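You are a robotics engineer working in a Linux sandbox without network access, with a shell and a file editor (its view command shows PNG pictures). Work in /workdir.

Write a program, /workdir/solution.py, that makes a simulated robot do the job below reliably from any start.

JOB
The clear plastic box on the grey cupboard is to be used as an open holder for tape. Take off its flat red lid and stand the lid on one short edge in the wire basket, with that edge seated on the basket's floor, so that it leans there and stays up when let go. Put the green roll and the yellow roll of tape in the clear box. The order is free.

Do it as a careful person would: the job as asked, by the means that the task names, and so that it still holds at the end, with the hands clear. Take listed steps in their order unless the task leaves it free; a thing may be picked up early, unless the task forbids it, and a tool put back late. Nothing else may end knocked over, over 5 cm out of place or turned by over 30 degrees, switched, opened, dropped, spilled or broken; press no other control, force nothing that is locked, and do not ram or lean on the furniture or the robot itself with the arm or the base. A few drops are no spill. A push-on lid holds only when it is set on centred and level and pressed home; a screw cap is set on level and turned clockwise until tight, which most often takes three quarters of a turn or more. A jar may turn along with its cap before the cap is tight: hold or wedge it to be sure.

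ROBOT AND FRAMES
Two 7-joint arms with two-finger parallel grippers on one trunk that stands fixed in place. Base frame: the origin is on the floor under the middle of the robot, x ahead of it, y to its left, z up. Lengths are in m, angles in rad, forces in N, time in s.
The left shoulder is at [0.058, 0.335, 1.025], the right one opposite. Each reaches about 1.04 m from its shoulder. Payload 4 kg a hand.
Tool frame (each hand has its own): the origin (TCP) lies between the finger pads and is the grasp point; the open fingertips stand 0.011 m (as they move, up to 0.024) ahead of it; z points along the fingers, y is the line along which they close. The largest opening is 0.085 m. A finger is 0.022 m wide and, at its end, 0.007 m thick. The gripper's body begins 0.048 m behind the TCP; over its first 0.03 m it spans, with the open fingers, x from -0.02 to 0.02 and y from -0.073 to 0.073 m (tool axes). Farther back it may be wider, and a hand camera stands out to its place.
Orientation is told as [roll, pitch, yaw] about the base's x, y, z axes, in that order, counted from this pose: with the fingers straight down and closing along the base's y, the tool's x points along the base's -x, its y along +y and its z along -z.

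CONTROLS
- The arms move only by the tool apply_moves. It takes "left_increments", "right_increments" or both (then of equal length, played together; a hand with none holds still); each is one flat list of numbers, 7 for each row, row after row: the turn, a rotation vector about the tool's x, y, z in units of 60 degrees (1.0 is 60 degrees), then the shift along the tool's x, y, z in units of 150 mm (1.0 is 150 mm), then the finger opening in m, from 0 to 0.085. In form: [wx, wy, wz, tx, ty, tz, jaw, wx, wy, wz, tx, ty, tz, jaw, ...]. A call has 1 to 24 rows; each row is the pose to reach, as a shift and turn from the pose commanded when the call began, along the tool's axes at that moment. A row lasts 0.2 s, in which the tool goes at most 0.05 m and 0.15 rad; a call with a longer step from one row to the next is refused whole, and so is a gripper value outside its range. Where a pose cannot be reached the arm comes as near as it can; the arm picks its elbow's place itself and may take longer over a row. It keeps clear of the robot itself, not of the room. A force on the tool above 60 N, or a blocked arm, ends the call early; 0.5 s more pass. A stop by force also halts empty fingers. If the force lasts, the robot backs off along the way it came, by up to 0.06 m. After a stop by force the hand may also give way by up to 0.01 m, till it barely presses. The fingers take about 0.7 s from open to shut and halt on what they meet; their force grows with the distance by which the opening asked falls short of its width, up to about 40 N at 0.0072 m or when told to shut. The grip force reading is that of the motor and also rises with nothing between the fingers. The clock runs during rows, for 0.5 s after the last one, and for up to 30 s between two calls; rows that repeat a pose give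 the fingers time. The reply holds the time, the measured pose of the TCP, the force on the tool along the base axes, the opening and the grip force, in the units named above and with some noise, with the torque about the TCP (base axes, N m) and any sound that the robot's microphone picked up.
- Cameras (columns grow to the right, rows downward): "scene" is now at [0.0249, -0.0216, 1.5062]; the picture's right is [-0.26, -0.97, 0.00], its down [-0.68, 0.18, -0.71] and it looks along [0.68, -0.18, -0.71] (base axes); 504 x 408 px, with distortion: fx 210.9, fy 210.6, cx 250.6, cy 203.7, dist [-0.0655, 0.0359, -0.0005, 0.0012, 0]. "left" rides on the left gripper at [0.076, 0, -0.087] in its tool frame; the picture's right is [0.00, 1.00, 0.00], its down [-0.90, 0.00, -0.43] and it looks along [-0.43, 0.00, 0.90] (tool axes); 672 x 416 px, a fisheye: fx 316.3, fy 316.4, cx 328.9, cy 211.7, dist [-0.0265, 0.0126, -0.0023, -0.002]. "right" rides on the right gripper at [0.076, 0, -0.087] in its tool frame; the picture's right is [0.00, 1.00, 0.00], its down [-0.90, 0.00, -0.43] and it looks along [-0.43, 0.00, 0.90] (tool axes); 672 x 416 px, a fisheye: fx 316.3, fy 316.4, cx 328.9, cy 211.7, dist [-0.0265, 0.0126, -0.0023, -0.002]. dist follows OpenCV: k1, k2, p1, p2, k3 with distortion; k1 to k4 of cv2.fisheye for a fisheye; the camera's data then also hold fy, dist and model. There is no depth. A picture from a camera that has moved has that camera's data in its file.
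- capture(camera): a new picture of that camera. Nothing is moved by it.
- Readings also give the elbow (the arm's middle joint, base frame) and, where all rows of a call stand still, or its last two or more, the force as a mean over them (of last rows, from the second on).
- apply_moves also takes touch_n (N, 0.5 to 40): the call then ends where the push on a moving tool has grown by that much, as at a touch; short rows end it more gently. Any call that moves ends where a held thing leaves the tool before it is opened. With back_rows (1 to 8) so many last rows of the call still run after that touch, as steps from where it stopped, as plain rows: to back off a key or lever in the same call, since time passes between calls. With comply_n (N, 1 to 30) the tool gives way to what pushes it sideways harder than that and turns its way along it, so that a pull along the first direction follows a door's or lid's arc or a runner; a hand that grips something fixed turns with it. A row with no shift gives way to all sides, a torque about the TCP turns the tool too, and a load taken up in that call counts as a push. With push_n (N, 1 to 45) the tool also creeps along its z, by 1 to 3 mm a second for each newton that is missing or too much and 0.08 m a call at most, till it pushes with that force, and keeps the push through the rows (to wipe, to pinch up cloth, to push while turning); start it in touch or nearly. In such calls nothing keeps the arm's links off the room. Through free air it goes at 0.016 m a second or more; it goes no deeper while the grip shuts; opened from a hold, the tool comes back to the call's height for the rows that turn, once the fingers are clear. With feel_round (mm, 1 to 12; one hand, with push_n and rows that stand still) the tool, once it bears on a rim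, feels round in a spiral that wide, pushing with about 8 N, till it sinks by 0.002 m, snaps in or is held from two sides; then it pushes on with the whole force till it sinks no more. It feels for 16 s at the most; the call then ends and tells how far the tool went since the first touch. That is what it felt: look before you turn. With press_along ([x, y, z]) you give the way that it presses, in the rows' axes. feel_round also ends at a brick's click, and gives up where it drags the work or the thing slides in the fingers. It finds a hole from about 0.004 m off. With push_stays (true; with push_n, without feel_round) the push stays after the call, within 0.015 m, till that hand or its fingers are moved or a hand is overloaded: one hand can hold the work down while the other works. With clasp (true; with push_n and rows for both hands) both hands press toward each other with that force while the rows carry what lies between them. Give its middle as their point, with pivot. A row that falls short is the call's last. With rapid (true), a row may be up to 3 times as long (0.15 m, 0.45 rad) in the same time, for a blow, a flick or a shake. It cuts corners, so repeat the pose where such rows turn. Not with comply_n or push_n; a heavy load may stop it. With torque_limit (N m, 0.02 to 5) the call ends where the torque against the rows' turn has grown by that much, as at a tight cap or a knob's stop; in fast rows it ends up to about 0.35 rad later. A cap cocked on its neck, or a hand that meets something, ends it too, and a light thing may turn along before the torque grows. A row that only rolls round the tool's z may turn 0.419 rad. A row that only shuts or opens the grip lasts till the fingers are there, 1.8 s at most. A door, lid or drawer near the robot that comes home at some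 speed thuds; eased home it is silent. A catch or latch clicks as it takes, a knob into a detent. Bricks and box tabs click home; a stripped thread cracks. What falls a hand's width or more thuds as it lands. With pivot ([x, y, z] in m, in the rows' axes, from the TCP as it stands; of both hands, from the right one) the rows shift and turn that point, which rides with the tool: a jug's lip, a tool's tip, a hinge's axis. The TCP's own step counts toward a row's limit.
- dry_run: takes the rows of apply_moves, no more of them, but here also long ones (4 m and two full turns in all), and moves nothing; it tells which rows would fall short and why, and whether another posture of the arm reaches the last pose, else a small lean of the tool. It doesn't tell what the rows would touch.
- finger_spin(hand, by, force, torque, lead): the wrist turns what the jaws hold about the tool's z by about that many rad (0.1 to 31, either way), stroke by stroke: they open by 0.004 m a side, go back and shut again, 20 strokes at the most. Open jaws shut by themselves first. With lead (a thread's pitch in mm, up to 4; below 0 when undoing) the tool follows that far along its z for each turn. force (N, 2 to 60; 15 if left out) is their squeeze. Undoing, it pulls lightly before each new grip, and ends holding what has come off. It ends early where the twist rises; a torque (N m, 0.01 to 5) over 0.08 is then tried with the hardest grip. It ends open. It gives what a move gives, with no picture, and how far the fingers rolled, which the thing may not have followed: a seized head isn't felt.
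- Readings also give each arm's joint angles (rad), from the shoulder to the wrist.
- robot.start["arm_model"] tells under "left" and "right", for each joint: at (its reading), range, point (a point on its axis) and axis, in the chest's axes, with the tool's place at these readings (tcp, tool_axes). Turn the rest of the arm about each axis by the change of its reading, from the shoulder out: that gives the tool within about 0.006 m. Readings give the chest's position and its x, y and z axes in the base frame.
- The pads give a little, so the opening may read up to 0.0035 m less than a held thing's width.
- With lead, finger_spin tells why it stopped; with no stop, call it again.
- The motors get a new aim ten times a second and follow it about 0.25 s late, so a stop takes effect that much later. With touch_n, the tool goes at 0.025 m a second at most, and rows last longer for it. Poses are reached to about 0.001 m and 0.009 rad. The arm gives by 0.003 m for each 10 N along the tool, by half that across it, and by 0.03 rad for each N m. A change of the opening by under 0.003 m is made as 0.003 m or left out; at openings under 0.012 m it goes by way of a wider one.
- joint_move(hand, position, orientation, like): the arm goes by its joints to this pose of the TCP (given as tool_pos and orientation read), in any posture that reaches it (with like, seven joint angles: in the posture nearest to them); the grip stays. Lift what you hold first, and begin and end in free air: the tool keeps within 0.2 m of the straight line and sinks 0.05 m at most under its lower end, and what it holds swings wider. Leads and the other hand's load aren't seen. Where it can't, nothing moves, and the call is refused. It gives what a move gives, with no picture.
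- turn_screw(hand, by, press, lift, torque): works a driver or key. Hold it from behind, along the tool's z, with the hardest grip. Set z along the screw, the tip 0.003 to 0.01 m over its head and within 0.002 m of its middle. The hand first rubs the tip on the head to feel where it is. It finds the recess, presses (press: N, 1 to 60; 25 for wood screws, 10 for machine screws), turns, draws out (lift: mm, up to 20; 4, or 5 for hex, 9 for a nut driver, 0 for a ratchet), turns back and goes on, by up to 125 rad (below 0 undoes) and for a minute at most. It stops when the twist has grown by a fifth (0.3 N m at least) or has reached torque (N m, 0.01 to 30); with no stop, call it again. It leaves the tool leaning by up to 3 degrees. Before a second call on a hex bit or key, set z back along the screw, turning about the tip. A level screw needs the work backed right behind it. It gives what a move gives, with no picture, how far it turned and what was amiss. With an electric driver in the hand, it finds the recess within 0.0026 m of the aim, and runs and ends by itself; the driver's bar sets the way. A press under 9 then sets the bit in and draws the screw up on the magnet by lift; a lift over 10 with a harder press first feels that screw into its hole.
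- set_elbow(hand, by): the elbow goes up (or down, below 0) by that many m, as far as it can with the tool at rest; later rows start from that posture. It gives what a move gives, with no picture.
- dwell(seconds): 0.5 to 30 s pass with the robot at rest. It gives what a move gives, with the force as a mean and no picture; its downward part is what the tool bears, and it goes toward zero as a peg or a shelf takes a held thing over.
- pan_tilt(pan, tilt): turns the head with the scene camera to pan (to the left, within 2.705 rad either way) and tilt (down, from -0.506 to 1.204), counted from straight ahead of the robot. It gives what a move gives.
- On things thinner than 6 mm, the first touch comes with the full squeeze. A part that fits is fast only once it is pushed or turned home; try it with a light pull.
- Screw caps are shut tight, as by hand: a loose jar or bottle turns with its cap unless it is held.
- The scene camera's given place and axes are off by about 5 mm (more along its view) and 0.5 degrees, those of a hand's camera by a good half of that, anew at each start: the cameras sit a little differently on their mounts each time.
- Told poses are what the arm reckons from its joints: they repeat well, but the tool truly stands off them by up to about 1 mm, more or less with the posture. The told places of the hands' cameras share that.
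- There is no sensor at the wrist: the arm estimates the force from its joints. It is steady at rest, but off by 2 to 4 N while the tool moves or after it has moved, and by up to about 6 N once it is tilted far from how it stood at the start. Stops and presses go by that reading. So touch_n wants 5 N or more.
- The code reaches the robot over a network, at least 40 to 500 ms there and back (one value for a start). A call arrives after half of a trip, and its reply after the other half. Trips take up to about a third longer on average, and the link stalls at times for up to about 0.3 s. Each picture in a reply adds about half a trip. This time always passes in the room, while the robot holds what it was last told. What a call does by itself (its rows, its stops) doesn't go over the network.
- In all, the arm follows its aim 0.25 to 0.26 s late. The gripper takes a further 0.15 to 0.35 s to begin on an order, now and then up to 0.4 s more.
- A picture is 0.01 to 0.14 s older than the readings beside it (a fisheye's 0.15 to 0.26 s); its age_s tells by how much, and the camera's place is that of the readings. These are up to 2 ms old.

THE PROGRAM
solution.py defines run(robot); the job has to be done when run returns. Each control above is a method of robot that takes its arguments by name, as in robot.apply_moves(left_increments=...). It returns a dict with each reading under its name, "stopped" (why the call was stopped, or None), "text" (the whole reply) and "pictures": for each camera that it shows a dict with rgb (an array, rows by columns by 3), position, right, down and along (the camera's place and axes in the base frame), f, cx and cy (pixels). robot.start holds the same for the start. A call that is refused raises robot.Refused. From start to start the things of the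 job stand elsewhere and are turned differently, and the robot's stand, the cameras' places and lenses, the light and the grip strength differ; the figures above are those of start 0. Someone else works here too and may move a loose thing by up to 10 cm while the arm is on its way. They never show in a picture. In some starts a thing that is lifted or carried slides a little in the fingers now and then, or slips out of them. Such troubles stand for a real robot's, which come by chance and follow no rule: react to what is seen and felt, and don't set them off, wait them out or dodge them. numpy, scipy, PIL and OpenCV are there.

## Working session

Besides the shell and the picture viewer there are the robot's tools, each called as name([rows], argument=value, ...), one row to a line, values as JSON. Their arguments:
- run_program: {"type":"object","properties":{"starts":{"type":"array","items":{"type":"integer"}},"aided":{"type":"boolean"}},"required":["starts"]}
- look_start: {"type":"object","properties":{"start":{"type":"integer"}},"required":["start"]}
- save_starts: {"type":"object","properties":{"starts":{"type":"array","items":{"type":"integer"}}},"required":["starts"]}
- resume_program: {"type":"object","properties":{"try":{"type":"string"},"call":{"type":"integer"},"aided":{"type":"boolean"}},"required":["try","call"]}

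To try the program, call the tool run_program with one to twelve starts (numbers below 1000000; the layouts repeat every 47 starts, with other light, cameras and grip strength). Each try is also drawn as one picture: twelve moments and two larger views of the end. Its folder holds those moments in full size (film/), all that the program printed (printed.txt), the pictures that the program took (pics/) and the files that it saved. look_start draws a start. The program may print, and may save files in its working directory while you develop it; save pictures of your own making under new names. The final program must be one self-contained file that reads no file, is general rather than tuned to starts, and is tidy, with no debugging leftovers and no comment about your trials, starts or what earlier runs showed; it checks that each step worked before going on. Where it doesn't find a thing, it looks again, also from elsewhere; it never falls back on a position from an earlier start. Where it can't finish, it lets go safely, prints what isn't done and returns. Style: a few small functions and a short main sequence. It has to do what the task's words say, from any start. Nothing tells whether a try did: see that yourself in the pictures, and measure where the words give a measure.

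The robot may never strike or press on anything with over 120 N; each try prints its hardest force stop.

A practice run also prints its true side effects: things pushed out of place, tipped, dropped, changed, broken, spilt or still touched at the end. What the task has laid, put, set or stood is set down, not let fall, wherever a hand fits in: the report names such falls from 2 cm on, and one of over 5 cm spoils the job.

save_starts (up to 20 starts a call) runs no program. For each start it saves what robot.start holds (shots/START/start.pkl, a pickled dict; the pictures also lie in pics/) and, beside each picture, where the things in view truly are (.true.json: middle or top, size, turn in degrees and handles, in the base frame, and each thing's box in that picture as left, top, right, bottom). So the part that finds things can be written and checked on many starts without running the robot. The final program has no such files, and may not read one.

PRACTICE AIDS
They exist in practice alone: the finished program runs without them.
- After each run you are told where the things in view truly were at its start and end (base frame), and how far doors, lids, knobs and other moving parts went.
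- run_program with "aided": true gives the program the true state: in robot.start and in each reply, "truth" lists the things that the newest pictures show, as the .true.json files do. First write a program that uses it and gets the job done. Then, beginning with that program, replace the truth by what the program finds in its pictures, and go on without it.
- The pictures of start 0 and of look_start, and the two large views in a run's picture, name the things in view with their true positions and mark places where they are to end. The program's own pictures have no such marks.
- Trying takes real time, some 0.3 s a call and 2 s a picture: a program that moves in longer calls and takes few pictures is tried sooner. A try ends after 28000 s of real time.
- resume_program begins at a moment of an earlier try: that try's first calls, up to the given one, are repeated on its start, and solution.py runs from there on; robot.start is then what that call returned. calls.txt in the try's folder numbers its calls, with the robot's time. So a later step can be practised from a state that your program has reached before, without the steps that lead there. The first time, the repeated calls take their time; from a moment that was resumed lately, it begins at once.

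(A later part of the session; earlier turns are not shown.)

run_program(starts=[2,7,30,1,22,20], aided=true)

```text
start 2: the program ran to its end; ended at 443 s after 233 calls; force stops 0; side effects: none; picture: runs/038_start2/film.png
truly, at the start (base frame, m): store box middle [0.777, -0.028, 0.83], turned 41.0 degrees; lid middle [0.777, -0.028, 0.859], turned 41.0 degrees; wire basket middle [0.961, 0.015, 0.83], turned 94.0 degrees; insulating tape middle [0.62, 0.018, 0.809], turned -17.0 degrees; insulating tape middle [0.538, -0.137, 0.809], turned -170.0 degrees
truly, at the end (base frame, m): store box middle [0.778, -0.029, 0.83], turned 41.0 degrees; lid middle [0.952, -0.01, 0.9], turned -13.0 degrees; wire basket middle [0.96, 0.016, 0.83], turned 94.0 degrees; insulating tape middle [0.803, -0.002, 0.813], turned -62.0 degrees; insulating tape middle [0.751, -0.053, 0.813], turned 115.0 degrees; cleaner timer dial middle [0.95, 0.246, 0.862], turned to 0.0 degrees (shut 0.0, open 150.0); cleaner lid middle [1.04, 0.203, 0.926], turned to -0.0 degrees (shut 0.0, open 105.0); ultrasonic cleaner plug middle [1.103, -0.021, 0.98], turned -139.0 degrees; ultrasonic cleaner middle [1.034, 0.209, 0.861], turned -139.0 degrees; ultrasonic cleaner cord middle [1.087, 0.032, 0.836]
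truly, parts that move: cleaner timer dial turns from 0 (shut) to 150 (open) degrees: 0 at the start, 0 to 0 on the way, 0 at the end; cleaner lid turns from 0 (shut) to 105 (open) degrees: -0 at the start, -0 to -0 on the way, -0 at the end; cleaner start key slides from 0 (shut) to 2 (open) mm: -0 at the start, -0 to -0 on the way, -0 at the end; right low cupboard door turns from 0 (shut) to 108 (open) degrees: 0 at the start, 0 to 0 on the way, 0 at the end; top drawer slides from 0 (shut) to 315 (open) mm: 0 at the start, 0 to 0 on the way, 0 at the end
Trouble: the lid does not come off
Trouble: the green roll is out of reach
The job is done.

start 7: the program ran to its end; ended at 179 s after 82 calls; force stops 0; side effects: none; picture: runs/038_start7/film.png
truly, at the start (base frame, m): store box middle [0.8, -0.098, 0.83], turned 39.0 degrees; lid middle [0.8, -0.098, 0.859], turned 39.0 degrees; wire basket middle [0.922, -0.018, 0.83], turned 129.0 degrees; insulating tape middle [0.644, -0.02, 0.809], turned -10.0 degrees; insulating tape middle [0.537, -0.09, 0.809], turned -110.0 degrees
truly, at the end (base frame, m): store box middle [0.801, -0.097, 0.83], turned 40.0 degrees; lid middle [0.806, -0.103, 0.865], turned 39.0 degrees; wire basket middle [0.922, -0.018, 0.83], turned 129.0 degrees; insulating tape middle [0.644, -0.02, 0.809], turned -10.0 degrees; insulating tape middle [0.537, -0.09, 0.809], turned -110.0 degrees; buffed ring middle [0.806, 0.071, 0.801], turned 149.0 degrees; buffed ring middle [0.839, 0.083, 0.801], turned 49.0 degrees; buffed ring middle [0.858, 0.115, 0.801], turned -51.0 degrees; ultrasonic cleaner plug middle [1.125, -0.101, 0.98], turned -141.0 degrees; cleaner timer dial middle [0.98, 0.171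, 0.862], turned to 0.0 degrees (shut 0.0, open 150.0); cleaner lid middle [1.069, 0.125, 0.926], turned to -0.0 degrees (shut 0.0, open 105.0)
truly, parts that move: cleaner timer dial turns from 0 (shut) to 150 (open) degrees: 0 at the start, 0 to 0 on the way, 0 at the end; cleaner lid turns from 0 (shut) to 105 (open) degrees: -0 at the start, -0 to -0 on the way, -0 at the end; cleaner start key slides from 0 (shut) to 2 (open) mm: -0 at the start, -0 to -0 on the way, -0 at the end; right low cupboard door turns from 0 (shut) to 108 (open) degrees: 0 at the start, 0 to 0 on the way, 0 at the end
Trouble: the lid does not come off
Trouble: the lid does not come off
Not done: the lid is not standing in the basket; the green roll is not in the box; the yellow roll is not in the box

start 30: the program ran to its end; ended at 171 s after 83 calls; force stops 0; side effects: none; picture: runs/038_start30/film.png
truly, at the start (base frame, m): store box middle [0.831, -0.104, 0.83], turned 40.0 degrees; lid middle [0.831, -0.104, 0.859], turned 40.0 degrees; wire basket middle [0.926, 0.017, 0.83], turned -140.0 degrees; insulating tape middle [0.65, -0.04, 0.809], turned -151.0 degrees; insulating tape middle [0.59, -0.174, 0.809], turned 155.0 degrees
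truly, at the end (base frame, m): store box middle [0.83, -0.105, 0.83], turned 42.0 degrees; lid middle [0.83, -0.105, 0.861], turned 42.0 degrees; wire basket middle [0.926, 0.017, 0.83], turned -140.0 degrees; insulating tape middle [0.65, -0.04, 0.809], turned -151.0 degrees; insulating tape middle [0.59, -0.174, 0.809], turned 155.0 degrees; buffed ring middle [0.836, 0.065, 0.801], turned 150.0 degrees; buffed ring middle [0.869, 0.078, 0.801], turned 50.0 degrees; buffed ring middle [0.888, 0.11, 0.801], turned -50.0 degrees; cleaner timer dial middle [1.01, 0.166, 0.862], turned to 0.0 degrees (shut 0.0, open 150.0); cleaner lid middle [1.099, 0.121, 0.926], turned to -0.0 degrees (shut 0.0, open 105.0); ultrasonic cleaner middle [1.094, 0.127, 0.861], turned -140.0 degrees; cleaner start key middle [1.072, 0.204, 0.856], slid to -0.0 (shut 0.0, open 0.002)
truly, parts that move: cleaner lid turns from 0 (shut) to 105 (open) degrees: -0 at the start, -0 to -0 on the way, -0 at the end; cleaner timer dial turns from 0 (shut) to 150 (open) degrees: 0 at the start, 0 to 0 on the way, 0 at the end; cleaner start key slides from 0 (shut) to 2 (open) mm: -0 at the start, -0 to -0 on the way, -0 at the end; right low cupboard door turns from 0 (shut) to 108 (open) degrees: 0 at the start, 0 to 0 on the way, 0 at the end
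Trouble: the lid does not come off
Trouble: the box is no longer there
Trouble: the box is no longer there
Not done: the lid is not standing in the basket; the green roll is not in the box; the yellow roll is not in the box

start 1: the program ran to its end; ended at 180 s after 85 calls; force stops 0; side effects: none; picture: runs/038_start1/film.png
truly, at the start (base frame, m): store box middle [0.623, 0.523, 0.83], turned 90.0 degrees; lid middle [0.623, 0.523, 0.859], turned 90.0 degrees; wire basket middle [0.757, 0.665, 0.83], turned -176.0 degrees; insulating tape middle [0.438, 0.591, 0.809], turned -157.0 degrees; insulating tape middle [0.583, 0.378, 0.809], turned -53.0 degrees; buffed ring middle [0.496, 0.635, 0.801], turned -160.0 degrees; buffed ring middle [0.507, 0.668, 0.801], turned 100.0 degrees; buffed ring middle [0.495, 0.703, 0.801], turned 0.0 degrees; cleaner timer dial middle [0.53, 0.833, 0.862], turned to 0.0 degrees (shut 0.0, open 150.0)
truly, at the end (base frame, m): store box middle [0.605, 0.523, 0.83], turned 69.0 degrees; lid middle [0.605, 0.523, 0.859], turned 69.0 degrees; wire basket middle [0.757, 0.665, 0.83], turned -176.0 degrees; insulating tape middle [0.438, 0.591, 0.809], turned -157.0 degrees; insulating tape middle [0.763, 0.233, 0.809], turned -54.0 degrees; buffed ring middle [0.496, 0.635, 0.801], turned -160.0 degrees; buffed ring middle [0.507, 0.668, 0.801], turned 100.0 degrees; buffed ring middle [0.495, 0.703, 0.801], turned 0.0 degrees; ultrasonic cleaner plug middle [0.831, 0.773, 0.98], turned -90.0 degrees
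truly, parts that move: cleaner timer dial turns from 0 (shut) to 150 (open) degrees: 0 at the start, 0 to 0 on the way, 0 at the end; cleaner lid turns from 0 (shut) to 105 (open) degrees: -0 at the start, -0 to -0 on the way, -0 at the end; cleaner start key slides from 0 (shut) to 2 (open) mm: -0 at the start, -0 to -0 on the way, -0 at the end; right low cupboard door turns from 0 (shut) to 108 (open) degrees: 0 at the start, 0 to 0 on the way, 0 at the end; top drawer slides from 0 (shut) to 315 (open) mm: 0 at the start, 0 to 0 on the way, 0 at the end
Trouble: the fingers missed the yellow roll
Trouble: joint_move was refused: it found no way there; nothing moved
Trouble: joint_move was refused: it found no way there; nothing moved
Not done: the lid is not standing in the basket; the green roll is not in the box; the yellow roll is not in the box

start 22: the program ran to its end; ended at 474 s after 233 calls; force stops 0; side effects: none; picture: runs/038_start22/film.png
truly, at the start (base frame, m): store box middle [0.802, 0.086, 0.83], turned 49.0 degrees; lid middle [0.802, 0.086, 0.859], turned 49.0 degrees; wire basket middle [0.876, 0.22, 0.83], turned -131.0 degrees; insulating tape middle [0.941, 0.14, 0.809], turned 66.0 degrees; insulating tape middle [0.506, -0.013, 0.809], turned 150.0 degrees
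truly, at the end (base frame, m): store box middle [0.767, 0.084, 0.83], turned 68.0 degrees; lid middle [0.901, 0.234, 0.901], turned 135.0 degrees; wire basket middle [0.875, 0.221, 0.83], turned -130.0 degrees; insulating tape middle [0.782, 0.119, 0.813], turned 36.0 degrees; insulating tape middle [0.506, -0.013, 0.809], turned 150.0 degrees; buffed ring middle [0.78, 0.254, 0.801], turned 159.0 degrees; buffed ring middle [0.81, 0.271, 0.801], turned 59.0 degrees; buffed ring middle [0.823, 0.306, 0.801], turned -41.0 degrees; cleaner timer dial middle [0.935, 0.381, 0.862], turned to 0.0 degrees (shut 0.0, open 150.0); cleaner lid middle [1.031, 0.35, 0.926], turned to -0.0 degrees (shut 0.0, open 105.0); ultrasonic cleaner middle [1.024, 0.356, 0.861], turned -131.0 degrees
truly, parts that move: cleaner lid turns from 0 (shut) to 105 (open) degrees: -0 at the start, -0 to -0 on the way, -0 at the end; cleaner timer dial turns from 0 (shut) to 150 (open) degrees: 0 at the start, 0 to 0 on the way, 0 at the end; right low cupboard door turns from 0 (shut) to 108 (open) degrees: 0 at the start, 0 to 0 on the way, 0 at the end; cleaner start key slides from 0 (shut) to 2 (open) mm: -0 at the start, -0 to -0 on the way, -0 at the end
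Trouble: the right hand did not get there: stopped in row 3 (right hand): the held thing left the tool; the commanded pose is now the measured one
Trouble: the green roll is out of reach
Trouble: the green roll is out of reach
Not done: the green roll is not in the box; the yellow roll is not in the box

start 20: the program ran to its end; ended at 307 s after 166 calls; force stops 0; side effects: none; picture: runs/038_start20/film.png
truly, at the start (base frame, m): store box middle [0.825, -0.137, 0.83], turned 38.0 degrees; lid middle [0.825, -0.137, 0.859], turned 38.0 degrees; wire basket middle [0.754, -0.003, 0.83], turned -44.0 degrees; insulating tape middle [0.673, -0.067, 0.809], turned -31.0 degrees; insulating tape middle [0.593, -0.113, 0.809], turned -123.0 degrees
truly, at the end (base frame, m): store box middle [0.824, -0.136, 0.83], turned 38.0 degrees; lid middle [0.766, -0.027, 0.901], turned 37.0 degrees; wire basket middle [0.753, -0.002, 0.83], turned -43.0 degrees; insulating tape middle [0.673, -0.067, 0.809], turned -31.0 degrees; insulating tape middle [0.593, -0.113, 0.809], turned -123.0 degrees; buffed ring middle [0.834, 0.033, 0.801], turned 148.0 degrees; buffed ring middle [0.867, 0.044, 0.801], turned 48.0 degrees; buffed ring middle [0.886, 0.076, 0.801], turned -52.0 degrees; ultrasonic cleaner plug middle [1.15, -0.145, 0.98], turned -142.0 degrees; cleaner timer dial middle [1.01, 0.129, 0.862], turned to 0.0 degrees (shut 0.0, open 150.0); cleaner lid middle [1.098, 0.082, 0.926], turned to -0.0 degrees (shut 0.0, open 105.0); ultrasonic cleaner cord middle [1.137, -0.091, 0.836]
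truly, parts that move: cleaner timer dial turns from 0 (shut) to 150 (open) degrees: 0 at the start, 0 to 0 on the way, 0 at the end; cleaner lid turns from 0 (shut) to 105 (open) degrees: -0 at the start, -0 to -0 on the way, -0 at the end; cleaner start key slides from 0 (shut) to 2 (open) mm: -0 at the start, -0 to -0 on the way, -0 at the end; right low cupboard door turns from 0 (shut) to 108 (open) degrees: 0 at the start, 0 to 0 on the way, 0 at the end
Trouble: the lid is not seen in the hand
Trouble: not found: lid
Trouble: the lid has fallen
Trouble: the lid has fallen
Not done: the lid is not standing in the basket; the green roll is not in the box; the yellow roll is not in the box
```

```bash
cd /workdir && cat > dev/tr.sh <<'E'
#!/bin/bash
sed 's/next_step>//; s/open_box>//; s/>move>feel/>mv/; s/np.float64//g; s/array//g; s/take_off_lid>/tol>/; s/place_lid>/pl>/; s/; the commanded pose is now the measured one//; s/stopped in row/row/' /workdir/runs/$1/trace.txt | { if [ -z "$Q" ]; then sed 's/ q\[[^]]*\]//'; else cat; fi; } | cut -c1-${2:-190}
E
dev/tr.sh 038_start7 170 | head -75
```

```text
# fit spot 1.0 (([ 0.7977, -0.1026,  0.868 ]), (39.6), ([ 0., -0.,  1.]))
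1 t9.0 survey>look_at>travel>swing right p[0.421,-0.182,1.0442] F[0.6,-0.4,0.4] w0.0853 g0.2
     = store box [0.8, -0.098, 0.83] y39.0 t0 [0.8, 0.861]
     = lid [0.8, -0.098, 0.859] y39.0 t0 [0.851, 0.868]
     = wire basket [0.922, -0.018, 0.83] y129.0 t0 [0.8, 0.86]
     = insulating tape [0.644, -0.02, 0.809] y-10.0 t0 [0.8, 0.819]
     = insulating tape [0.537, -0.09, 0.809] y-110.0 t0 [0.8, 0.819]
2 t9.9 survey>look_at>travel>mv right p[0.4205,-0.1822,1.0307] F[-0.7,0.5,1.8] w0.0853 g0.1
3 t16.6 survey>look_at>travel>swing left p[0.6715,0.0611,1.044] F[1.4,1.0,-0.3] w0.0853 g0.0
4 t17.5 survey>look_at>travel>mv left p[0.6702,0.0605,1.0308] F[1.3,1.6,1.5] w0.0853 g0.1
6 tNone survey>picture left PIC1
8 tNone survey>picture right PIC2
# fit spot 1.0 (([ 0.6452, -0.0193,  0.8   ]), (169.1), ([0., 0., 1.]))
# fit spot 0.798 (([ 0.5393, -0.0898,  0.8   ]), (161.6), ([0., 0., 1.]))
# fit spot 0.963 (([ 0.5366, -0.0936,  0.8084]), (155.7), ([-0.18,  0.32,  0.93]))
# fit follow 0.963 (([ 0.537 , -0.0933,  0.8075]), (155.5), ([-0.19,  0.32,  0.93]))
# fit spot 1.0 (([ 0.8018, -0.0968,  0.868 ]), (39.3), ([0., 0., 1.]))
# fit spot_all 2.017 (([ 0.9225, -0.015 ,  0.8   ]), (129.5), ([0., 0., 1.]))
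# SCENE green[-64, 161, 0]y129z1.00 yellow[-195, 173, 7]y116z0.93 lid[7, 2, 68]y-0z1.00 basket[152, -12, 0]y90z1.00 box[7, 2, 0]y-0z1.00 missing 
9 t23.2 tol>travel>rise>mv right p[0.4202,-0.1822,1.0439] F[-1.5,-0.5,0.1] w0.0853 g0.1
10 t32.6 tol>travel>swing right p[0.7205,-0.1629,1.0488] F[-2.0,-1.4,0.3] w0.0853 g0.0
11 t34.1 tol>travel>mv right p[0.7209,-0.1638,0.9005] F[-1.4,-0.8,-0.3] w0.0853 g0.1
13 tNone tol>picture left PIC3
15 tNone tol>picture right PIC4
# fit follow 0.993 (([ 0.8014, -0.0977,  0.868 ]), (39.6), ([0., 0., 1.]))
16 t41.8 tol>mv right p[0.7443,-0.1445,0.829] F[-2.7,-0.8,-0.3] w0.0853 g0.0
17 t43.6 tol>mv right p[0.7612,-0.1313,0.8224] F[-1.4,-0.9,0.4] w0.0853 g0.1
18 t45.6 tol>grip right p[0.7615,-0.1323,0.8224] F[-0.9,-1.4,-0.1] w0.0775 g31.8
19 t47.3 tol>mv right p[0.7609,-0.1304,0.8669] F[-1.7,-0.4,-2.2] w0.0775 g31.6
     = store box [0.8, -0.097, 0.875] y40.0 t0 [0.844, 0.905]
     = lid [0.801, -0.097, 0.904] y40.0 t0 [0.895, 0.912]
21 tNone tol>picture left PIC5
# fit follow 0.992 (([ 0.8014, -0.0951,  0.9127]), (40.0), ([-0.  ,  0.01,  1.  ]))
22 t50.5 tol>peel_off>grip left p[0.6705,0.0603,1.0304] F[1.1,2.4,0.9] w0.0305 g0.0
23 t51.4 tol>peel_off>travel>rise>mv left p[0.6702,0.0602,1.0446] F[1.6,1.8,0.2] w0.0305 g0.0
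24 t55.5 tol>peel_off>travel>swing left p[0.7375,-0.0184,1.1041] F[0.7,2.4,-0.1] w0.0305 g0.0
25 t57.2 tol>peel_off>travel>mv left p[0.7379,-0.0196,0.9058] F[1.7,2.7,1.4] w0.0305 g0.1
26 t59.2 tol>peel_off>mv left p[0.7581,-0.0446,0.9042] F[0.9,4.2,0.7] w0.0305 g0.0
27 t60.7 tol>peel_off>grip left p[0.7594,-0.0446,0.9044] F[1.1,3.9,1.9] w0.0167 g31.7
28 t63.0 tol>peel_off>feel left p[0.7585,-0.0428,0.9211] F[3.5,3.8,-9.5] w0.0173 g31.7 X{'heard': 'pop'}
     = store box [0.802, -0.095, 0.885] y40.0 t1 [0.853, 0.917]
     = lid [0.801, -0.095, 0.92] y40.0 t1 [0.909, 0.93]
29 t64.7 tol>peel_off>feel left p[0.7587,-0.0452,0.9123] F[1.3,5.5,-1.6] w0.0167 g31.5
     = store box [0.801, -0.099, 0.877] y40.0 t0 [0.846, 0.908]
     = lid [0.801, -0.098, 0.912] y40.0 t1 [0.902, 0.921]
30 t67.2 tol>peel_off>feel left p[0.7557,-0.0412,0.9017] F[-0.7,1.1,1.0] w0.0 g22.7 STOP row 9 (left hand): the held thing left the tool X{'stopped in row 9 (left hand)':
     = store box [0.801, -0.097, 0.875] y40.0 t0 [0.844, 0.905]
     = lid [0.801, -0.098, 0.909] y40.0 t3 [0.898, 0.921]
# TROUBLE the lid does not come off
31 t68.9 let_go>grip left p[0.7556,-0.0411,0.9015] F[0.3,0.9,1.0] w0.03 g0.0
     = lid [0.801, -0.097, 0.905] y40.0 t0 [0.897, 0.914]
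32 t72.0 let_go>feel left p[0.7186,0.0038,0.8868] F[0.7,2.2,0.9] w0.03 g0.0
33 t75.5 let_go>feel left p[0.7183,0.0045,1.1529] F[0.4,1.4,1.6] w0.03 g0.1
34 t77.4 let_go>grip left p[0.7183,0.0045,1.1527] F[0.9,1.4,1.7] w0.0853 g0.0
35 t80.5 let_go>feel right p[0.7617,-0.1297,0.8222] F[-1.4,-1.8,-0.4] w0.0775 g32.2 STOP row 12 (right hand): the force on the tool changed by as much as was asked; the c
     = store box [0.801, -0.096, 0.831] y40.0 t0 [0.8, 0.861]
     = lid [0.801, -0.096, 0.861] y40.0 t0 [0.852, 0.87]
36 t82.0 let_go>grip right p[0.7609,-0.1306,0.8221] F[-1.6,-0.4,-0.5] w0.0853 g0.0
37 t85.3 let_go>feel right p[0.7178,-0.1666,0.8424] F[-2.5,0.1,-0.2] w0.0853 g0.0
38 t88.2 let_go>feel right p[0.7175,-0.1667,1.0498] F[-2.1,-1.5,-0.5] w0.0853 g0.0
39 t89.2 let_go>grip right p[0.7174,-0.1664,1.0494] F[-2.2,-1.6,-0.8] w0.0853 g0.1
40 t94.2 survey>look_at>travel>swing right p[0.4244,-0.1769,1.0436] F[-0.8,0.1,0.9] w0.0853 g0.1
41 t95.4 survey>look_at>travel>mv right p[0.4234,-0.1762,1.0314] F[-0.3,-1.7,1.1] w0.0853 g0.0
42 t100.4 survey>look_at>travel>swing left p[0.6753,0.0658,1.0446] F[1.2,2.4,0.3] w0.0853 g0.0
43 t101.3 survey>look_at>travel>mv left p[0.6751,0.065,1.0318] F[0.8,2.4,0.8] w0.0853 g0.1
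45 tNone survey>picture left PIC6
47 tNone survey>picture right PIC7
# fit spot 0.904 (([ 0.6454, -0.02  ,  0.8   ]), (15.6), ([-0., -0.,  1.]))
# fit spot 0.746 (([ 0.5392, -0.0893,  0.8   ]), (154.8), ([0., 0., 1.]))
# fit spot 0.96 (([ 0.5393, -0.0905,  0.8003]), (167.7), ([-0.  ,  0.3 ,  0.95]))
# fit follow 0.921 (([ 0.54  , -0.09  ,  0.7986]), (168.3), ([0.  , 0.28, 0.96]))
# fit spot 1.0 (([ 0.802 , -0.0961,  0.868 ]), (40.0), ([ 0., -0.,  1.]))
# fit spot_all 2.012 (([ 0.9215, -0.0158,  0.8   ]), (129.5), ([0., 0., 1.]))
# SCENE green[-72, 158, 0]y-24z1.00 yellow[-198, 171, -1]y129z0.96 lid[1, 0, 68]y1z1.00 basket[144, -13, 0]y90z1.00 box[1, 0, 0]y1z1.00 missing 
48 t107.1 tol>travel>rise>mv right p[0.4234,-0.1762,1.0438] F[-0.5,-0.9,0.7] w0.0853 g0.1
```

```bash
cd /workdir && ls runs | tr '\n' ' '; for r in $(ls runs); do if [ -f runs/$r/trace.txt ] && grep -q "pop" runs/$r/trace.txt; then echo "== $r"; dev/tr.sh $r 175 | grep -B1 -A9 "'pop'" | head -24; fi; done | head -150; ls runs/037*; grep -n "PEEL" -A2 runs/03[0-4]*/solution.py 2>/dev/null | head
```

```text
003_start0 004_start27 005_start20 006_start20 007_start13 008_start13 009_start20 010_start13 011_start13 012_start13 013_start13 014_start13 015_start27 016_start27 017_start27 018_start27 019_start13 020_start13 021_start13 022_start13 023_start13 024_start13 025_start13 026_start13 027_start0 027_start1 027_start13 027_start15 027_start17 027_start20 027_start22 027_start27 027_start29 027_start3 027_start6 027_start9 028_start7 029_start2 029_start30 029_start7 030_start2 030_start7 031_start2 031_start30 031_start7 032_start2 033_start7 034_start7 035_start2 036_start2 037_start7 038_start1 038_start2 038_start20 038_start22 038_start30 038_start7 == 029_start30
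     = lid [0.833, -0.105, 0.859] y40.0 t0 [0.851, 0.868]
32 t79.5 move_lid>tol>mv left p[0.7888,-0.0547,0.8798] F[1.6,-3.5,0.9] w0.0173 X{"left joints allow a turn about the tool's z of": [6.283, -4.712], 'heard': 'pop'}
     = store box [0.833, -0.105, 0.831] y40.0 t0 [0.8, 0.861]
     = lid [0.833, -0.104, 0.875] y41.0 t1 [0.866, 0.884]
33 t80.7 move_lid>tol>picture None X{'left_mean force': [1.42, -3.43, 1.19], 'right_mean force': [-0.28, -2.76, -0.66]}
34 tNone move_lid>tol>picture left PIC6 X{'taken': ''}
35 t82.5 move_lid>tol>grip right p[0.7915,-0.1391,0.8228] F[-0.1,-3.1,-1.0] w0.0853 X{'left_mean force': [1.44, -3.46, 1.18], 'right_mean force': [-0.07, -3.09, -1.01], "right
     = store box [0.833, -0.105, 0.83] y40.0 t0 [0.8, 0.861]
36 t85.2 move_lid>tol>mv right p[0.7534,-0.1758,0.9001] F[0.7,-2.6,0.6] w0.0853 X{"right joints allow a turn about the tool's z of": [6.109, -5.411]}
Traceback (most recent call last):
  File "solution.py", line 904, in run
== 030_start2
     = lid [0.779, -0.028, 0.87] y41.0 t2 [0.859, 0.881]
35 t74.4 _run left p[0.7207,0.0073,0.8848] F[-2.0,-0.5,-1.1] w0.0171 X{'heard': 'pop'}
     = store box [0.777, -0.028, 0.831] y41.0 t0 [0.8, 0.861]
     = lid [0.779, -0.029, 0.872] y41.0 t8 [0.857, 0.887]
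36 t75.7 _run left p[0.7207,0.0077,0.8873] F[-2.7,-0.5,-1.9] w0.0171
     = lid [0.779, -0.029, 0.875] y41.0 t8 [0.86, 0.89]
37 t77.8 _run left p[0.7214,0.0069,0.8806] F[-7.6,1.5,14.8] w0.0171
     = lid [0.78, -0.03, 0.87] y40.0 t6 [0.856, 0.884]
# RES 18 -0.02 5 z 0.859 0.018 4N/0 7N/0 8N/0 11N/0 13N/0 1N/12 1N/15 tilt 8 box [0.8, 0.861] w 0.0171
38 t80.6 _run>grip left p[0.7211,0.0076,0.8808] F[-2.2,-0.7,-0.3] w0.0299
     = lid [0.78, -0.03, 0.867] y40.0 t9 [0.85, 0.883]
== 030_start7
     = lid [0.803, -0.099, 0.867] y40.0 t1 [0.857, 0.876]
31 t62.5 _run left p[0.7466,-0.066,0.8902] F[1.0,3.4,1.3] w0.0184 X{'heard': 'pop'}
     = store box [0.802, -0.101, 0.831] y40.0 t1 [0.8, 0.862]
     = lid [0.803, -0.103, 0.883] y40.0 t1 [0.874, 0.893]
32 t64.2 _run left p[0.746,-0.0623,0.876] F[-0.3,5.5,9.3] w0.0181
     = lid [0.803, -0.099, 0.868] y40.0 t1 [0.859, 0.878]
# RES 18 -0.02 5 z 0.859 0.018 2N/0 6N/1 8N/0 10N/0 -1N/23 tilt 1 box [0.8, 0.862] w 0.0184
33 t66.3 _run>grip left p[0.7467,-0.0621,0.8758] F[1.3,3.3,0.3] w0.03
     = store box [0.802, -0.099, 0.831] y40.0 t0 [0.8, 0.862]
     = lid [0.803, -0.099, 0.864] y40.0 t4 [0.85, 0.879]
34 t67.6 _run>feel left p[0.7251,-0.04,0.8666] F[1.4,3.0,1.1] w0.03
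== 031_start2
23 t53.0 move_lid>tol>grip left p[0.7347,0.0229,0.8898] F[-3.5,-0.6,-0.4] w0.0168
24 t56.7 move_lid>tol>feel left p[0.735,0.022,0.893] F[-5.1,-1.2,0.3] w0.0168 X{'heard': 'pop'}
     = store box [0.779, -0.028, 0.861] y41.0 t2 [0.827, 0.895]
     = lid [0.778, -0.029, 0.894] y41.0 t1 [0.884, 0.903]
25 t60.3 move_lid>tol>feel left p[0.7289,0.0292,0.8942] F[-2.5,-2.6,-1.3] w0.0168 STOP row 15 (left hand): the force on the tool changed by as much as was asked; the commanded
     = store box [0.774, -0.021, 0.864] y42.0 t1 [0.833, 0.895]
     = lid [0.773, -0.02, 0.9] y42.0 t5 [0.887, 0.914]
26 t61.9 move_lid>tol>feel left p[0.7337,0.0255,0.8918] F[-5.0,1.4,2.4] w0.0168
     = store box [0.776, -0.025, 0.861] y41.0 t2 [0.827, 0.894]
     = lid [0.777, -0.024, 0.892] y41.0 t1 [0.882, 0.902]
27 t66.5 move_lid>tol>feel left p[0.7344,0.023,0.8962] F[-5.3,3.1,1.3] w0.0168
== 031_start30
23 t57.0 move_lid>tol>grip left p[0.7903,-0.0536,0.8886] F[2.6,-3.1,1.3] w0.0169
24 t60.7 move_lid>tol>feel left p[0.7903,-0.0552,0.893] F[0.5,-3.3,-0.7] w0.0169 X{'heard': 'pop'}
     = store box [0.834, -0.104, 0.861] y41.0 t2 [0.827, 0.894]
     = lid [0.833, -0.105, 0.893] y41.0 t1 [0.883, 0.903]
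25 t64.7 move_lid>tol>feel left p[0.7846,-0.046,0.8971] F[3.2,-4.0,0.9] w0.0169 STOP row 17 (left hand): the force on the tool changed by as much as was asked; the commanded p
     = store box [0.83, -0.097, 0.866] y42.0 t2 [0.832, 0.899]
     = lid [0.828, -0.095, 0.903] y41.0 t6 [0.889, 0.918]
26 t66.4 move_lid>tol>feel left p[0.7893,-0.0529,0.8938] F[-1.5,1.7,5.6] w0.0169
     = store box [0.833, -0.104, 0.86] y41.0 t1 [0.828, 0.891]
     = lid [0.832, -0.103, 0.896] y40.0 t4 [0.885, 0.908]
27 t71.1 move_lid>tol>feel left p[0.7897,-0.0536,0.8947] F[-1.5,1.1,5.7] w0.0169
== 031_start7
23 t54.0 move_lid>tol>grip left p[0.7602,-0.0455,0.8896] F[0.9,2.7,2.5] w0.0167
24 t57.6 move_lid>tol>feel left p[0.7593,-0.046,0.8936] F[-1.5,2.7,3.1] w0.0167 X{'heard': 'pop'}
     = store box [0.801, -0.099, 0.859] y39.0 t1 [0.827, 0.892]
     = lid [0.8, -0.099, 0.893] y39.0 t0 [0.884, 0.902]
25 t61.9 move_lid>tol>feel left p[0.7554,-0.0386,0.8989] F[1.5,1.3,2.6] w0.0167 STOP row 17 (left hand): the force on the tool changed by as much as was asked; the commanded p
     = store box [0.798, -0.091, 0.866] y40.0 t0 [0.835, 0.897]
     = lid [0.797, -0.091, 0.902] y40.0 t3 [0.89, 0.914]
26 t63.6 move_lid>tol>feel left p[0.7586,-0.0444,0.8943] F[-1.9,7.1,7.6] w0.0167
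     = store box [0.8, -0.098, 0.86] y39.0 t1 [0.828, 0.892]
     = lid [0.8, -0.097, 0.896] y39.0 t3 [0.885, 0.908]
27 t68.3 move_lid>tol>feel left p[0.76,-0.0454,0.8935] F[-3.0,7.0,7.0] w0.0167
== 038_start2
27 t61.1 tol>peel_off>grip left p[0.7341,0.0232,0.9048] F[-3.3,-1.4,-1.4] w0.0168 g38.8
28 t63.4 tol>peel_off>feel left p[0.7328,0.0236,0.9228] F[-0.4,-0.1,-12.5] w0.0168 g38.7 X{'heard': 'pop'}
     = store box [0.779, -0.027, 0.889] y42.0 t3 [0.853, 0.924]
     = lid [0.777, -0.028, 0.922] y42.0 t1 [0.912, 0.932]
29 t65.2 tol>peel_off>feel left p[0.733,0.0219,0.9124] F[-5.1,1.3,-3.4] w0.0168 g38.9
     = store box [0.779, -0.029, 0.88] y41.0 t2 [0.846, 0.913]
     = lid [0.778, -0.03, 0.913] y41.0 t0 [0.904, 0.922]
30 t67.5 tol>peel_off>feel left p[0.7307,0.026,0.9032] F[-3.7,-0.2,0.0] w0.0 g27.2 STOP row 10 (left hand): the held thing left the tool X{'stopped in row 10 (left hand)': 'th
     = store box [0.778, -0.028, 0.876] y41.0 t2 [0.843, 0.91]
     = lid [0.778, -0.03, 0.912] y41.0 t5 [0.897, 0.926]
# TROUBLE the lid does not come off
== 038_start20
     = lid [0.826, -0.137, 0.968] y38.0 t0 [0.959, 0.976]
32 t80.4 tol>peel_off>feel left p[0.7818,-0.0822,0.9956] F[-1.6,0.3,-1.3] w0.0168 g42.1 X{'heard': 'pop'}
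     = store box [0.825, -0.136, 0.93] y38.0 t1 [0.899, 0.961]
     = lid [0.825, -0.137, 0.996] y38.0 t1 [0.986, 1.006]
33 t83.5 tol>peel_off>feel left p[0.7826,-0.081,0.9627] F[-3.6,3.4,3.6] w0.0168 g41.9
     = store box [0.825, -0.137, 0.924] y38.0 t7 [0.884, 0.965]
     = lid [0.826, -0.136, 0.963] y38.0 t1 [0.954, 0.972]
34 t88.1 tol>peel_off>feel left p[0.7739,-0.0728,0.9764] F[-2.6,2.7,-1.9] w0.0168 g41.5
     = lid [0.818, -0.126, 0.986] y39.0 t8 [0.97, 1.002]
35 t92.8 tol>feel right p[0.7837,-0.1687,0.8264] F[2.1,-0.8,5.1] w0.0772 g41.3
     = store box [0.825, -0.136, 0.833] y38.0 t2 [0.799, 0.867]
== 038_start22
76 t166.8 tol>peel_off>grip left p[0.7042,0.1116,0.9005] F[6.4,1.3,-2.9] w0.0167 g33.1
77 t169.0 tol>peel_off>feel left p[0.7043,0.1107,0.9279] F[5.7,0.7,-1.2] w0.0167 g32.3 X{'heard': 'pop'}
     = lid [0.768, 0.084, 0.925] y69.0 t2 [0.914, 0.937]
78 t171.6 tol>peel_off>feel left p[0.7029,0.1126,0.8986] F[6.3,0.3,3.6] w0.0167 g33.1
     = lid [0.767, 0.086, 0.899] y69.0 t1 [0.889, 0.908]
79 t176.3 tol>peel_off>feel left p[0.6916,0.1168,0.9175] F[6.4,1.0,-3.0] w0.0167 g32.7
     = lid [0.754, 0.09, 0.929] y69.0 t11 [0.912, 0.947]
80 t178.5 tol>feel right p[0.7472,0.0366,0.8259] F[3.4,-3.3,-1.9] w0.0776 g32.9
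     = store box [0.766, 0.085, 0.833] y68.0 t2 [0.8, 0.866]
81 t179.6 tol>feel right p[0.7481,0.0362,0.8234] F[2.0,-2.4,-1.0] w0.0776 g32.5
     = store box [0.767, 0.084, 0.831] y68.0 t1 [0.8, 0.863]
== 038_start30
     = lid [0.832, -0.105, 0.914] y40.0 t1 [0.905, 0.924]
32 t73.3 tol>peel_off>feel left p[0.7883,-0.0528,0.94] F[2.0,-1.3,-11.0] w0.0173 g35.9 X{'heard': 'pop'}
     = store box [0.833, -0.103, 0.904] y40.0 t3 [0.869, 0.938]
     = lid [0.832, -0.104, 0.938] y40.0 t1 [0.927, 0.949]
33 t76.4 tol>peel_off>feel left p[0.7885,-0.0559,0.9236] F[-1.5,0.4,2.2] w0.0169 g35.8
     = store box [0.833, -0.107, 0.889] y40.0 t1 [0.857, 0.921]
     = lid [0.833, -0.107, 0.924] y40.0 t0 [0.915, 0.933]
34 t78.9 tol>peel_off>feel left p[0.7877,-0.0515,0.8934] F[1.9,-4.0,1.7] w0.0 g26.6 STOP row 9 (left hand): the held thing left the tool X{'stopped in row 9 (left hand)': 'the
     = store box [0.832, -0.103, 0.89] y40.0 t1 [0.858, 0.922]
     = lid [0.832, -0.104, 0.92] y40.0 t1 [0.91, 0.931]
# TROUBLE the lid does not come off
== 038_start7
27 t60.7 tol>peel_off>grip left p[0.7594,-0.0446,0.9044] F[1.1,3.9,1.9] w0.0167 g31.7
28 t63.0 tol>peel_off>feel left p[0.7585,-0.0428,0.9211] F[3.5,3.8,-9.5] w0.0173 g31.7 X{'heard': 'pop'}
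     = store box [0.802, -0.095, 0.885] y40.0 t1 [0.853, 0.917]
     = lid [0.801, -0.095, 0.92] y40.0 t1 [0.909, 0.93]
29 t64.7 tol>peel_off>feel left p[0.7587,-0.0452,0.9123] F[1.3,5.5,-1.6] w0.0167 g31.5
     = store box [0.801, -0.099, 0.877] y40.0 t0 [0.846, 0.908]
     = lid [0.801, -0.098, 0.912] y40.0 t1 [0.902, 0.921]
30 t67.2 tol>peel_off>feel left p[0.7557,-0.0412,0.9017] F[-0.7,1.1,1.0] w0.0 g22.7 STOP row 9 (left hand): the held thing left the tool X{'stopped in row 9 (left hand)': 'the
     = store box [0.801, -0.097, 0.875] y40.0 t0 [0.844, 0.905]
     = lid [0.801, -0.098, 0.909] y40.0 t3 [0.898, 0.921]
# TROUBLE the lid does not come off
calls.txt
film
film.png
pics
pics.pkl
printed.txt
solution.py
trace.txt
runs/031_start2/solution.py:703:PEEL = [shift(0, y, z) @ aim(-90, pitch, -90) @ shift(z=-tip(0.017)) for y, z, pitch in
runs/031_start2/solution.py-704-        ((0.075, -0.0085, 0), (0.042, -0.0085, 0), (0.042, -0.006, -9), (0.052, -0.005, -9), (0.052, 0.015, -4))]
runs/031_start2/solution.py-705-LID_GRIPS = [shift(0.05, side * 0.021, -0.0085) @ aim(-side * (90 + angle), 0, roll) @ shift(z=-tip(0.017))
--
runs/031_start2/solution.py:721:    peel = shift(along) @ PEEL
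runs/031_start2/solution.py-722-    lift, = cheapest([(z, shift(z=z)) for z in np.arange(0.03, 0.11, 0.005) if clearance(
runs/031_start2/solution.py-723-        shift(z=z) @ scene["lid"] @ peel, hand_balls(0.03), scene, "lid", "box").min() > 0.008], "the lid is hemmed in")
--
runs/031_start30/solution.py:703:PEEL = [shift(0, y, z) @ aim(-90, pitch, -90) @ shift(z=-tip(0.017)) for y, z, pitch in
runs/031_start30/solution.py-704-        ((0.075, -0.0085, 0), (0.042, -0.0085, 0), (0.042, -0.006, -9), (0.052, -0.005, -9), (0.052, 0.015, -4))]
```

```bash
cd /workdir && cat dev/x1.py dev/x2.py; for r in 032_start2 033_start7; do echo == $r; dev/tr.sh $r 150 | head -16; done; grep -h RES runs/030*/trace.txt; grep -n "def take_off_lid" -A32 runs/029_start30/solution.py; grep -n "^PEEL" -A2 runs/029_start30/solution.py;  for r in 029_start2 029_start7 029_start30; do echo == $r; dev/tr.sh $r 130 | grep -A9 "tol>grip left.*w0.01" | head -12; done
```

```text
def _run(robot):
    arms=Arms(robot); scene={"room":find_room(arms)}; survey(arms,scene); box=scene['box']
    arms.travel("right",scene,*box@HOLD); arms.move("right",*box@HOLD[1:],step=0.005); arms.grip("right",0)
    lid0=follow_lid([arms.picture("left")],box@LID_ON_BOX,LEVEL); T=TEST['truth']['lid']; lid=flat(T['centre'],T['yaw'])@LID_ON_BOX
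    note('RES seen',difference(lid,lid0)[:2]*1e3,'grip',difference(lid,arms.tool('right'))[1]*1e3)
    arms.grip("left",0.03); first=True
    F=lambda h:np.array(arms.readings[h+'_wrist_force'])
    for pitch,x,depth in TRIALS:
        T=TEST['truth']['lid']; lid=flat(T['centre'],T['yaw'])@LID_ON_BOX
        pinch=shift(x,0.049-depth/1e3,-0.0175)@aim(-90,pitch,-90)@shift(0,0.0085,-tip(0.017))
        if first: arms.travel("left",scene,lid@pinch@shift(z=-0.03),lid@pinch); arms.picture('left')
        else: arms.move('left',lid@pinch@shift(z=-0.03))
        arms.move("left",lid@pinch,step=0.005); F0=F('left'); w=arms.grip('left',0); out=[]
        if w>0.012:
            for k in range(1,14 if first else 8):
                arms.call('apply_moves',**arms.rows('left',[shift(z=z)@arms.tool('left') for z in(0.0015,0.003,0.003)]))
                t=TEST['truth']; d=round((t['lid']['centre'][2]-t['store box']['centre'][2])*1e3)-29
                out.append(f"{-(F('left')-F0)[2]:.0f}N/{d}")
                if d>12 or arms.width('left')<0.01: break
            out.append(f"tilt {t['lid']['tilt']} box {t['store box']['foot_top_z']} w {arms.width('left')}")
            arms.call('apply_moves',**arms.rows('left',[shift(z=-0.003*j)@arms.tool('left') for j in range(1,k+1)]))
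        note('RES',pitch,x,depth,'z',T['centre'][2],w,*out); first=False
        arms.grip('left',0.03); arms.feel('left',lid@pinch@shift(z=-0.03),step=0.01)
TRIALS=[(18,-0.02,5),(18,-0.02,6),(18,-0.02,7),(18,-0.02,8),(18,-0.02,4),(18,-0.02,3),(10,0,4),(10,0,6),(10,0,7),(26,-0.04,5),(26,-0.04,7),(26,-0.04,8.5)]
def _run(robot):
    arms=resumed(robot,left=0,right=0); arms.picture('right'); lid=shift(z=0.03)@flat((0.7782,-0.0276),41)@LID_ON_BOX
    for y,z,pitch in[(42,-6,0),(42,-6,-5),(42,-6,-10),(42,-6,-14),(44,-6,-14),(46,-6,-14),(48,-6,-14),(50,-6,-14),(53,-6,-14),(56,-6,-14),(56,0,-14),(56,10,-14)]:
        arms.feel('left',lid@shift(0,y/1e3,z/1e3)@aim(-90,pitch,-90)@shift(z=-tip(0.017)),step=0.003); note('RES',y,z,pitch,brief(arms))
        if (y,pitch) in((42,-14),(50,-14)): arms.picture('right'); arms.picture('left')
== 032_start2
     = store box [0.778, -0.028, 0.861] y41.0 t1 [0.829, 0.893]
     = lid [0.778, -0.028, 0.892] y41.0 t1 [0.883, 0.902]
     = wire basket [0.961, 0.015, 0.83] y94.0 t0 [0.8, 0.86]
     = insulating tape [0.62, 0.018, 0.809] y-17.0 t0 [0.8, 0.819]
     = insulating tape [0.538, -0.137, 0.809] y-170.0 t0 [0.8, 0.819]
3 tNone _run>picture right PIC1
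4 t60.3 _run>feel left p[0.7346,0.0222,0.8923] F[-3.8,-1.5,-0.1] w0.0168
# RES 42 -6 0 [0.778, -0.028, 0.892] t0 [0.883, 0.901] | [0.778, -0.028, 0.861] t1 [0.829, 0.893] FL[-3.8, -1.5, -0.1] FR[1.8, -3.3, -1.9] w0.0168
5 t61.7 _run>feel left p[0.7346,0.0229,0.8893] F[-2.8,-0.9,-0.5] w0.0168
     = lid [0.778, -0.027, 0.894] y41.0 t4 [0.882, 0.907]
# RES 42 -6 -5 [0.778, -0.027, 0.894] t4 [0.882, 0.907] | [0.778, -0.028, 0.86] t1 [0.828, 0.891] FL[-2.8, -0.9, -0.5] FR[0.4, -2.1, -1.7] w0.0168
6 t63.0 _run>feel left p[0.7346,0.0227,0.8869] F[-3.7,-0.2,-1.4] w0.0168
     = lid [0.777, -0.027, 0.898] y41.0 t9 [0.882, 0.914]
# RES 42 -6 -10 [0.777, -0.027, 0.898] t9 [0.882, 0.914] | [0.778, -0.028, 0.86] t1 [0.828, 0.892] FL[-3.7, -0.2, -1.4] FR[-0.2, -3.6, -1.1] w0.0168
7 t64.0 _run>feel left p[0.7351,0.0225,0.8863] F[-3.4,0.6,-0.6] w0.0168
     = lid [0.777, -0.027, 0.902] y41.0 t13 [0.882, 0.921]
== 033_start7
     = store box [0.79, -0.088, 0.83] y50.0 t0 [0.8, 0.861]
     = lid [0.95, -0.018, 0.955] y-103.0 t77 [0.863, 1.047]
     = wire basket [0.922, -0.018, 0.83] y129.0 t0 [0.8, 0.86]
     = insulating tape [0.644, -0.02, 0.809] y-10.0 t0 [0.8, 0.819]
     = insulating tape [0.537, -0.09, 0.809] y-110.0 t0 [0.8, 0.819]
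3 tNone _run>picture left PIC1
# CASE (9, -11)
5 tNone _run>see>picture left PIC2
7 tNone _run>see>picture right PIC3
# basket [ 0.9228 -0.0174] 129.5 2.2902908
# follow 0.919 [-3.0205 -6.4045 -0.1483 -0.0391  0.4171  3.4442] [ 0.9506 -0.0181  0.9555]
# INBASKET hover t13 f0.863 [  42.1    0.8   76.  -103.8   13.6   -9.4]
8 t137.7 _run>mv right p[0.9095,-0.0327,0.9842] F[-1.0,-0.6,0.2] w0.0165
     = lid [0.946, -0.031, 0.92] y-129.0 t82 [0.826, 1.013]
9 t139.6 _run>feel right p[0.9126,-0.0295,0.9737] F[-1.3,-1.2,1.8] w0.0165
     = lid [0.95, -0.03, 0.909] y-131.0 t81 [0.816, 1.003]
# RES seen [-0.53    0.4021] grip 0.596
# RES 18 -0.02 5 z 0.859 0.018 4N/0 7N/0 8N/0 11N/0 13N/0 1N/12 1N/15 tilt 8 box [0.8, 0.861] w 0.0171
# RES 18 -0.02 6 z 0.866 0.019 -2N/8 -1N/8 -0N/9 1N/11 0N/13 tilt 3 box [0.8, 0.861] w 0.0177
# RES 18 -0.02 7 z 0.861 0.019 -1N/2 2N/3 6N/3 9N/3 10N/3 12N/3 14N/2 tilt 3 box [0.809, 0.876] w 0.0188
# RES 18 -0.02 8 z 0.861 0.019 -1N/2 1N/3 5N/3 8N/3 9N/3 11N/3 13N/3 tilt 2 box [0.809, 0.876] w 0.0188
# RES 18 -0.02 4 z 0.861 0.018 -1N/2 1N/3 4N/4 8N/3 9N/3 10N/4 11N/5 tilt 4 box [0.808, 0.873] w 0.018
# RES 18 -0.02 3 z 0.861 0.018 -1N/1 -0N/4 -0N/7 0N/10 -0N/13 tilt 1 box [0.801, 0.862] w 0.0177
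# RES 10 0 4 z 0.861 0.017 -0N/1 1N/5 0N/8 -1N/11 0N/15 tilt 0 box [0.801, 0.862] w 0.0171
# RES 10 0 6 z 0.861 0.018 0N/1 2N/3 5N/4 7N/4 10N/4 11N/4 10N/6 tilt 3 box [0.807, 0.874] w 0.0177
# RES 10 0 7 z 0.862 0.018 -0N/1 1N/3 4N/3 7N/3 9N/3 12N/3 13N/3 tilt 2 box [0.808, 0.878] w 0.0177
# RES 26 -0.04 5 z 0.862 0.02 -2N/2 -1N/3 4N/4 5N/5 6N/6 6N/7 -2N/10 tilt 14 box [0.8, 0.862] w 0.0177
# RES 26 -0.04 7 z 0.867 0.02 0N/7 2N/10 5N/10 8N/9 -2N/22 tilt 6 box [0.8, 0.861] w 0.0203
# RES 26 -0.04 8.5 z 0.867 0.02 1N/9 -0N/12 0N/15 tilt 8 box [0.801, 0.862] w 0.0203
# RES seen [1.2142 0.1313] grip -0.256
# RES 18 -0.02 5 z 0.859 0.018 2N/0 6N/1 8N/0 10N/0 -1N/23 tilt 1 box [0.8, 0.862] w 0.0184
# RES 18 -0.02 6 z 0.861 0.019 -0N/1 1N/3 4N/3 6N/3 8N/3 10N/3 12N/4 tilt 3 box [0.808, 0.873] w 0.0184
# RES 18 -0.02 7 z 0.861 0.019 -0N/1 2N/3 5N/3 8N/3 10N/3 12N/3 13N/3 tilt 3 box [0.808, 0.873] w 0.0189
# RES 18 -0.02 8 z 0.861 0.019 -0N/2 2N/3 6N/3 9N/3 10N/3 12N/2 14N/3 tilt 2 box [0.808, 0.874] w 0.0189
# RES 18 -0.02 4 z 0.861 0.018 -1N/1 -0N/3 0N/6 -0N/9 0N/12 1N/15 tilt 2 box [0.8, 0.862] w 0.0181
# RES 18 -0.02 3 z 0.861 0.018 -0N/1 2N/3 1N/7 2N/10 2N/12 2N/15 tilt 1 box [0.8, 0.861] w 0.0181
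# RES 10 0 4 z 0.861 0.017 -0N/1 -0N/6 0N/8 1N/12 0N/15 tilt 0 box [0.8, 0.861] w 0.0173
# RES 10 0 6 z 0.861 0.018 0N/2 2N/3 5N/4 8N/5 9N/4 11N/4 12N/4 tilt 2 box [0.808, 0.874] w 0.0175
# RES 10 0 7 z 0.861 0.018 0N/1 1N/4 5N/3 6N/3 8N/4 10N/3 12N/3 tilt 2 box [0.807, 0.874] w 0.0175
# RES 26 -0.04 5 z 0.862 0.02 -0N/2 2N/4 4N/4 6N/5 6N/6 8N/6 9N/7 tilt 6 box [0.805, 0.87] w 0.0189
# RES 26 -0.04 7 z 0.861 0.021 0N/1 2N/5 4N/4 7N/4 9N/4 10N/5 12N/4 tilt 1 box [0.808, 0.874] w 0.0205
# RES 26 -0.04 8.5 z 0.861 0.021 1N/3 3N/4 6N/4 9N/5 11N/5 12N/4 14N/5 tilt 1 box [0.809, 0.874] w 0.0205
711:def take_off_lid(arms, scene):
712-    """The right hand holds the box while the left one pinches the lid's edge and pulls it off. Returns the grip."""
713-    holds = scene["box"] @ HOLD
714-    free = [pinch for pinch in PINCHES if clearance(path(scene["lid"] @ [pinch @ BACK, pinch], 0.01), hand_balls(0.03),
715-                                                    scene, "lid", "box").min() > 0.004]
716-    if not free:
717-        raise Failed("there is no room to pinch the lid")
718-    pinch = free[0]
719-    pinch = TEST.get("pinch", pinch)  #D
720-    arms.travel("right", scene, *holds)
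721-    box = spot_closed_box([arms.picture("left")])
722-    if box is None or not near(box, scene["box"], 0.008, 4):
723-        raise Failed("the box is no longer there")
724-    arms.move("right", *box @ HOLD[1:], step=0.005, touch_n=15)
725-    if not 0.07 < arms.grip("right", 0) < 0.083:
726-        raise Failed("the fingers missed the box")
727-    lid = follow_lid([arms.picture("left")], box @ LID_ON_BOX, LEVEL)
728-    if lid is None:
729-        raise Failed("the lid is hidden")
730-    scene["lid"], scene["box"] = lid, lid @ inv(LID_ON_BOX)
731-    note("box by grip", difference(scene["box"] @ HOLD[2], arms.tool("right")) * [1e3, 1e3, 1e3, 57.3, 57.3, 57.3])  #D
732-    arms.grip("left", 0.03)
733-    arms.travel("left", scene, lid @ pinch @ shift(z=-0.03), lid @ pinch)
734-    follow_lid([arms.picture("left")], lid, LOOSE * [1, 1, 1, 1e-4, 1e-4, 1e-4])  #D
735-    arms.move("left", lid @ pinch, step=0.005)
736-    if not 0.014 < arms.grip("left", 0) < 0.022:
737-        raise Failed("the fingers missed the lid")
738-    arms.move("left", shift(z=0.018) @ lid @ pinch, step=0.002, touch_n=40)
739-    arms.picture("left")  #D
740-    if not 0.014 < arms.width("left") < 0.022:
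741-        raise Failed("the fingers slid off the lid")
742-    arms.grip("right", OPEN)
743-    arms.move("right", *scene["box"] @ HOLD[1::-1], step=0.012)
== 029_start2
31 t67.6 move_lid>tol>grip left p[0.7346,0.0221,0.8632] F[-2.2,-0.3,2.8] w0.0171 X{'left_mean force': [-2.36, -0.43, 1.08], 'right
32 t69.9 move_lid>tol>mv left p[0.7347,0.0234,0.8708] F[-0.3,0.7,-12.3] w0.0177 X{"left joints allow a turn about the tool's z of"
     = store box [0.779, -0.026, 0.837] y41.0 t1 [0.805, 0.87]
     = lid [0.779, -0.027, 0.866] y41.0 t1 [0.856, 0.877]
33 t71.1 move_lid>tol>picture None X{'left_mean force': [-0.2, 0.84, -12.44], 'right_mean force': [-3.22, -2.44, 9.65]}
     = store box [0.779, -0.026, 0.838] y41.0 t1 [0.805, 0.87]
     = lid [0.779, -0.027, 0.867] y41.0 t1 [0.856, 0.878]
34 tNone move_lid>tol>picture left PIC6 X{'taken': ''}
     = store box [0.779, -0.026, 0.838] y41.0 t1 [0.805, 0.871]
35 t74.4 move_lid>tol>grip right p[0.7382,-0.0613,0.8316] F[-0.4,-2.2,-0.6] w0.0853 X{'left_mean force': [-1.97, -1.04, -2.57], 'r
== 029_start7
== 029_start30
31 t76.2 move_lid>tol>grip left p[0.7887,-0.0553,0.8637] F[2.1,-2.9,0.2] w0.0176 X{'left_mean force': [2.18, -2.59, 0.6], 'right_m
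     = lid [0.833, -0.105, 0.859] y40.0 t0 [0.851, 0.868]
32 t79.5 move_lid>tol>mv left p[0.7888,-0.0547,0.8798] F[1.6,-3.5,0.9] w0.0173 X{"left joints allow a turn about the tool's z of":
     = store box [0.833, -0.105, 0.831] y40.0 t0 [0.8, 0.861]
     = lid [0.833, -0.104, 0.875] y41.0 t1 [0.866, 0.884]
33 t80.7 move_lid>tol>picture None X{'left_mean force': [1.42, -3.43, 1.19], 'right_mean force': [-0.28, -2.76, -0.66]}
34 tNone move_lid>tol>picture left PIC6 X{'taken': ''}
35 t82.5 move_lid>tol>grip right p[0.7915,-0.1391,0.8228] F[-0.1,-3.1,-1.0] w0.0853 X{'left_mean force': [1.44, -3.46, 1.18], 'rig
     = store box [0.833, -0.105, 0.83] y40.0 t0 [0.8, 0.861]
36 t85.2 move_lid>tol>mv right p[0.7534,-0.1758,0.9001] F[0.7,-2.6,0.6] w0.0853 X{"right joints allow a turn about the tool's z of
```

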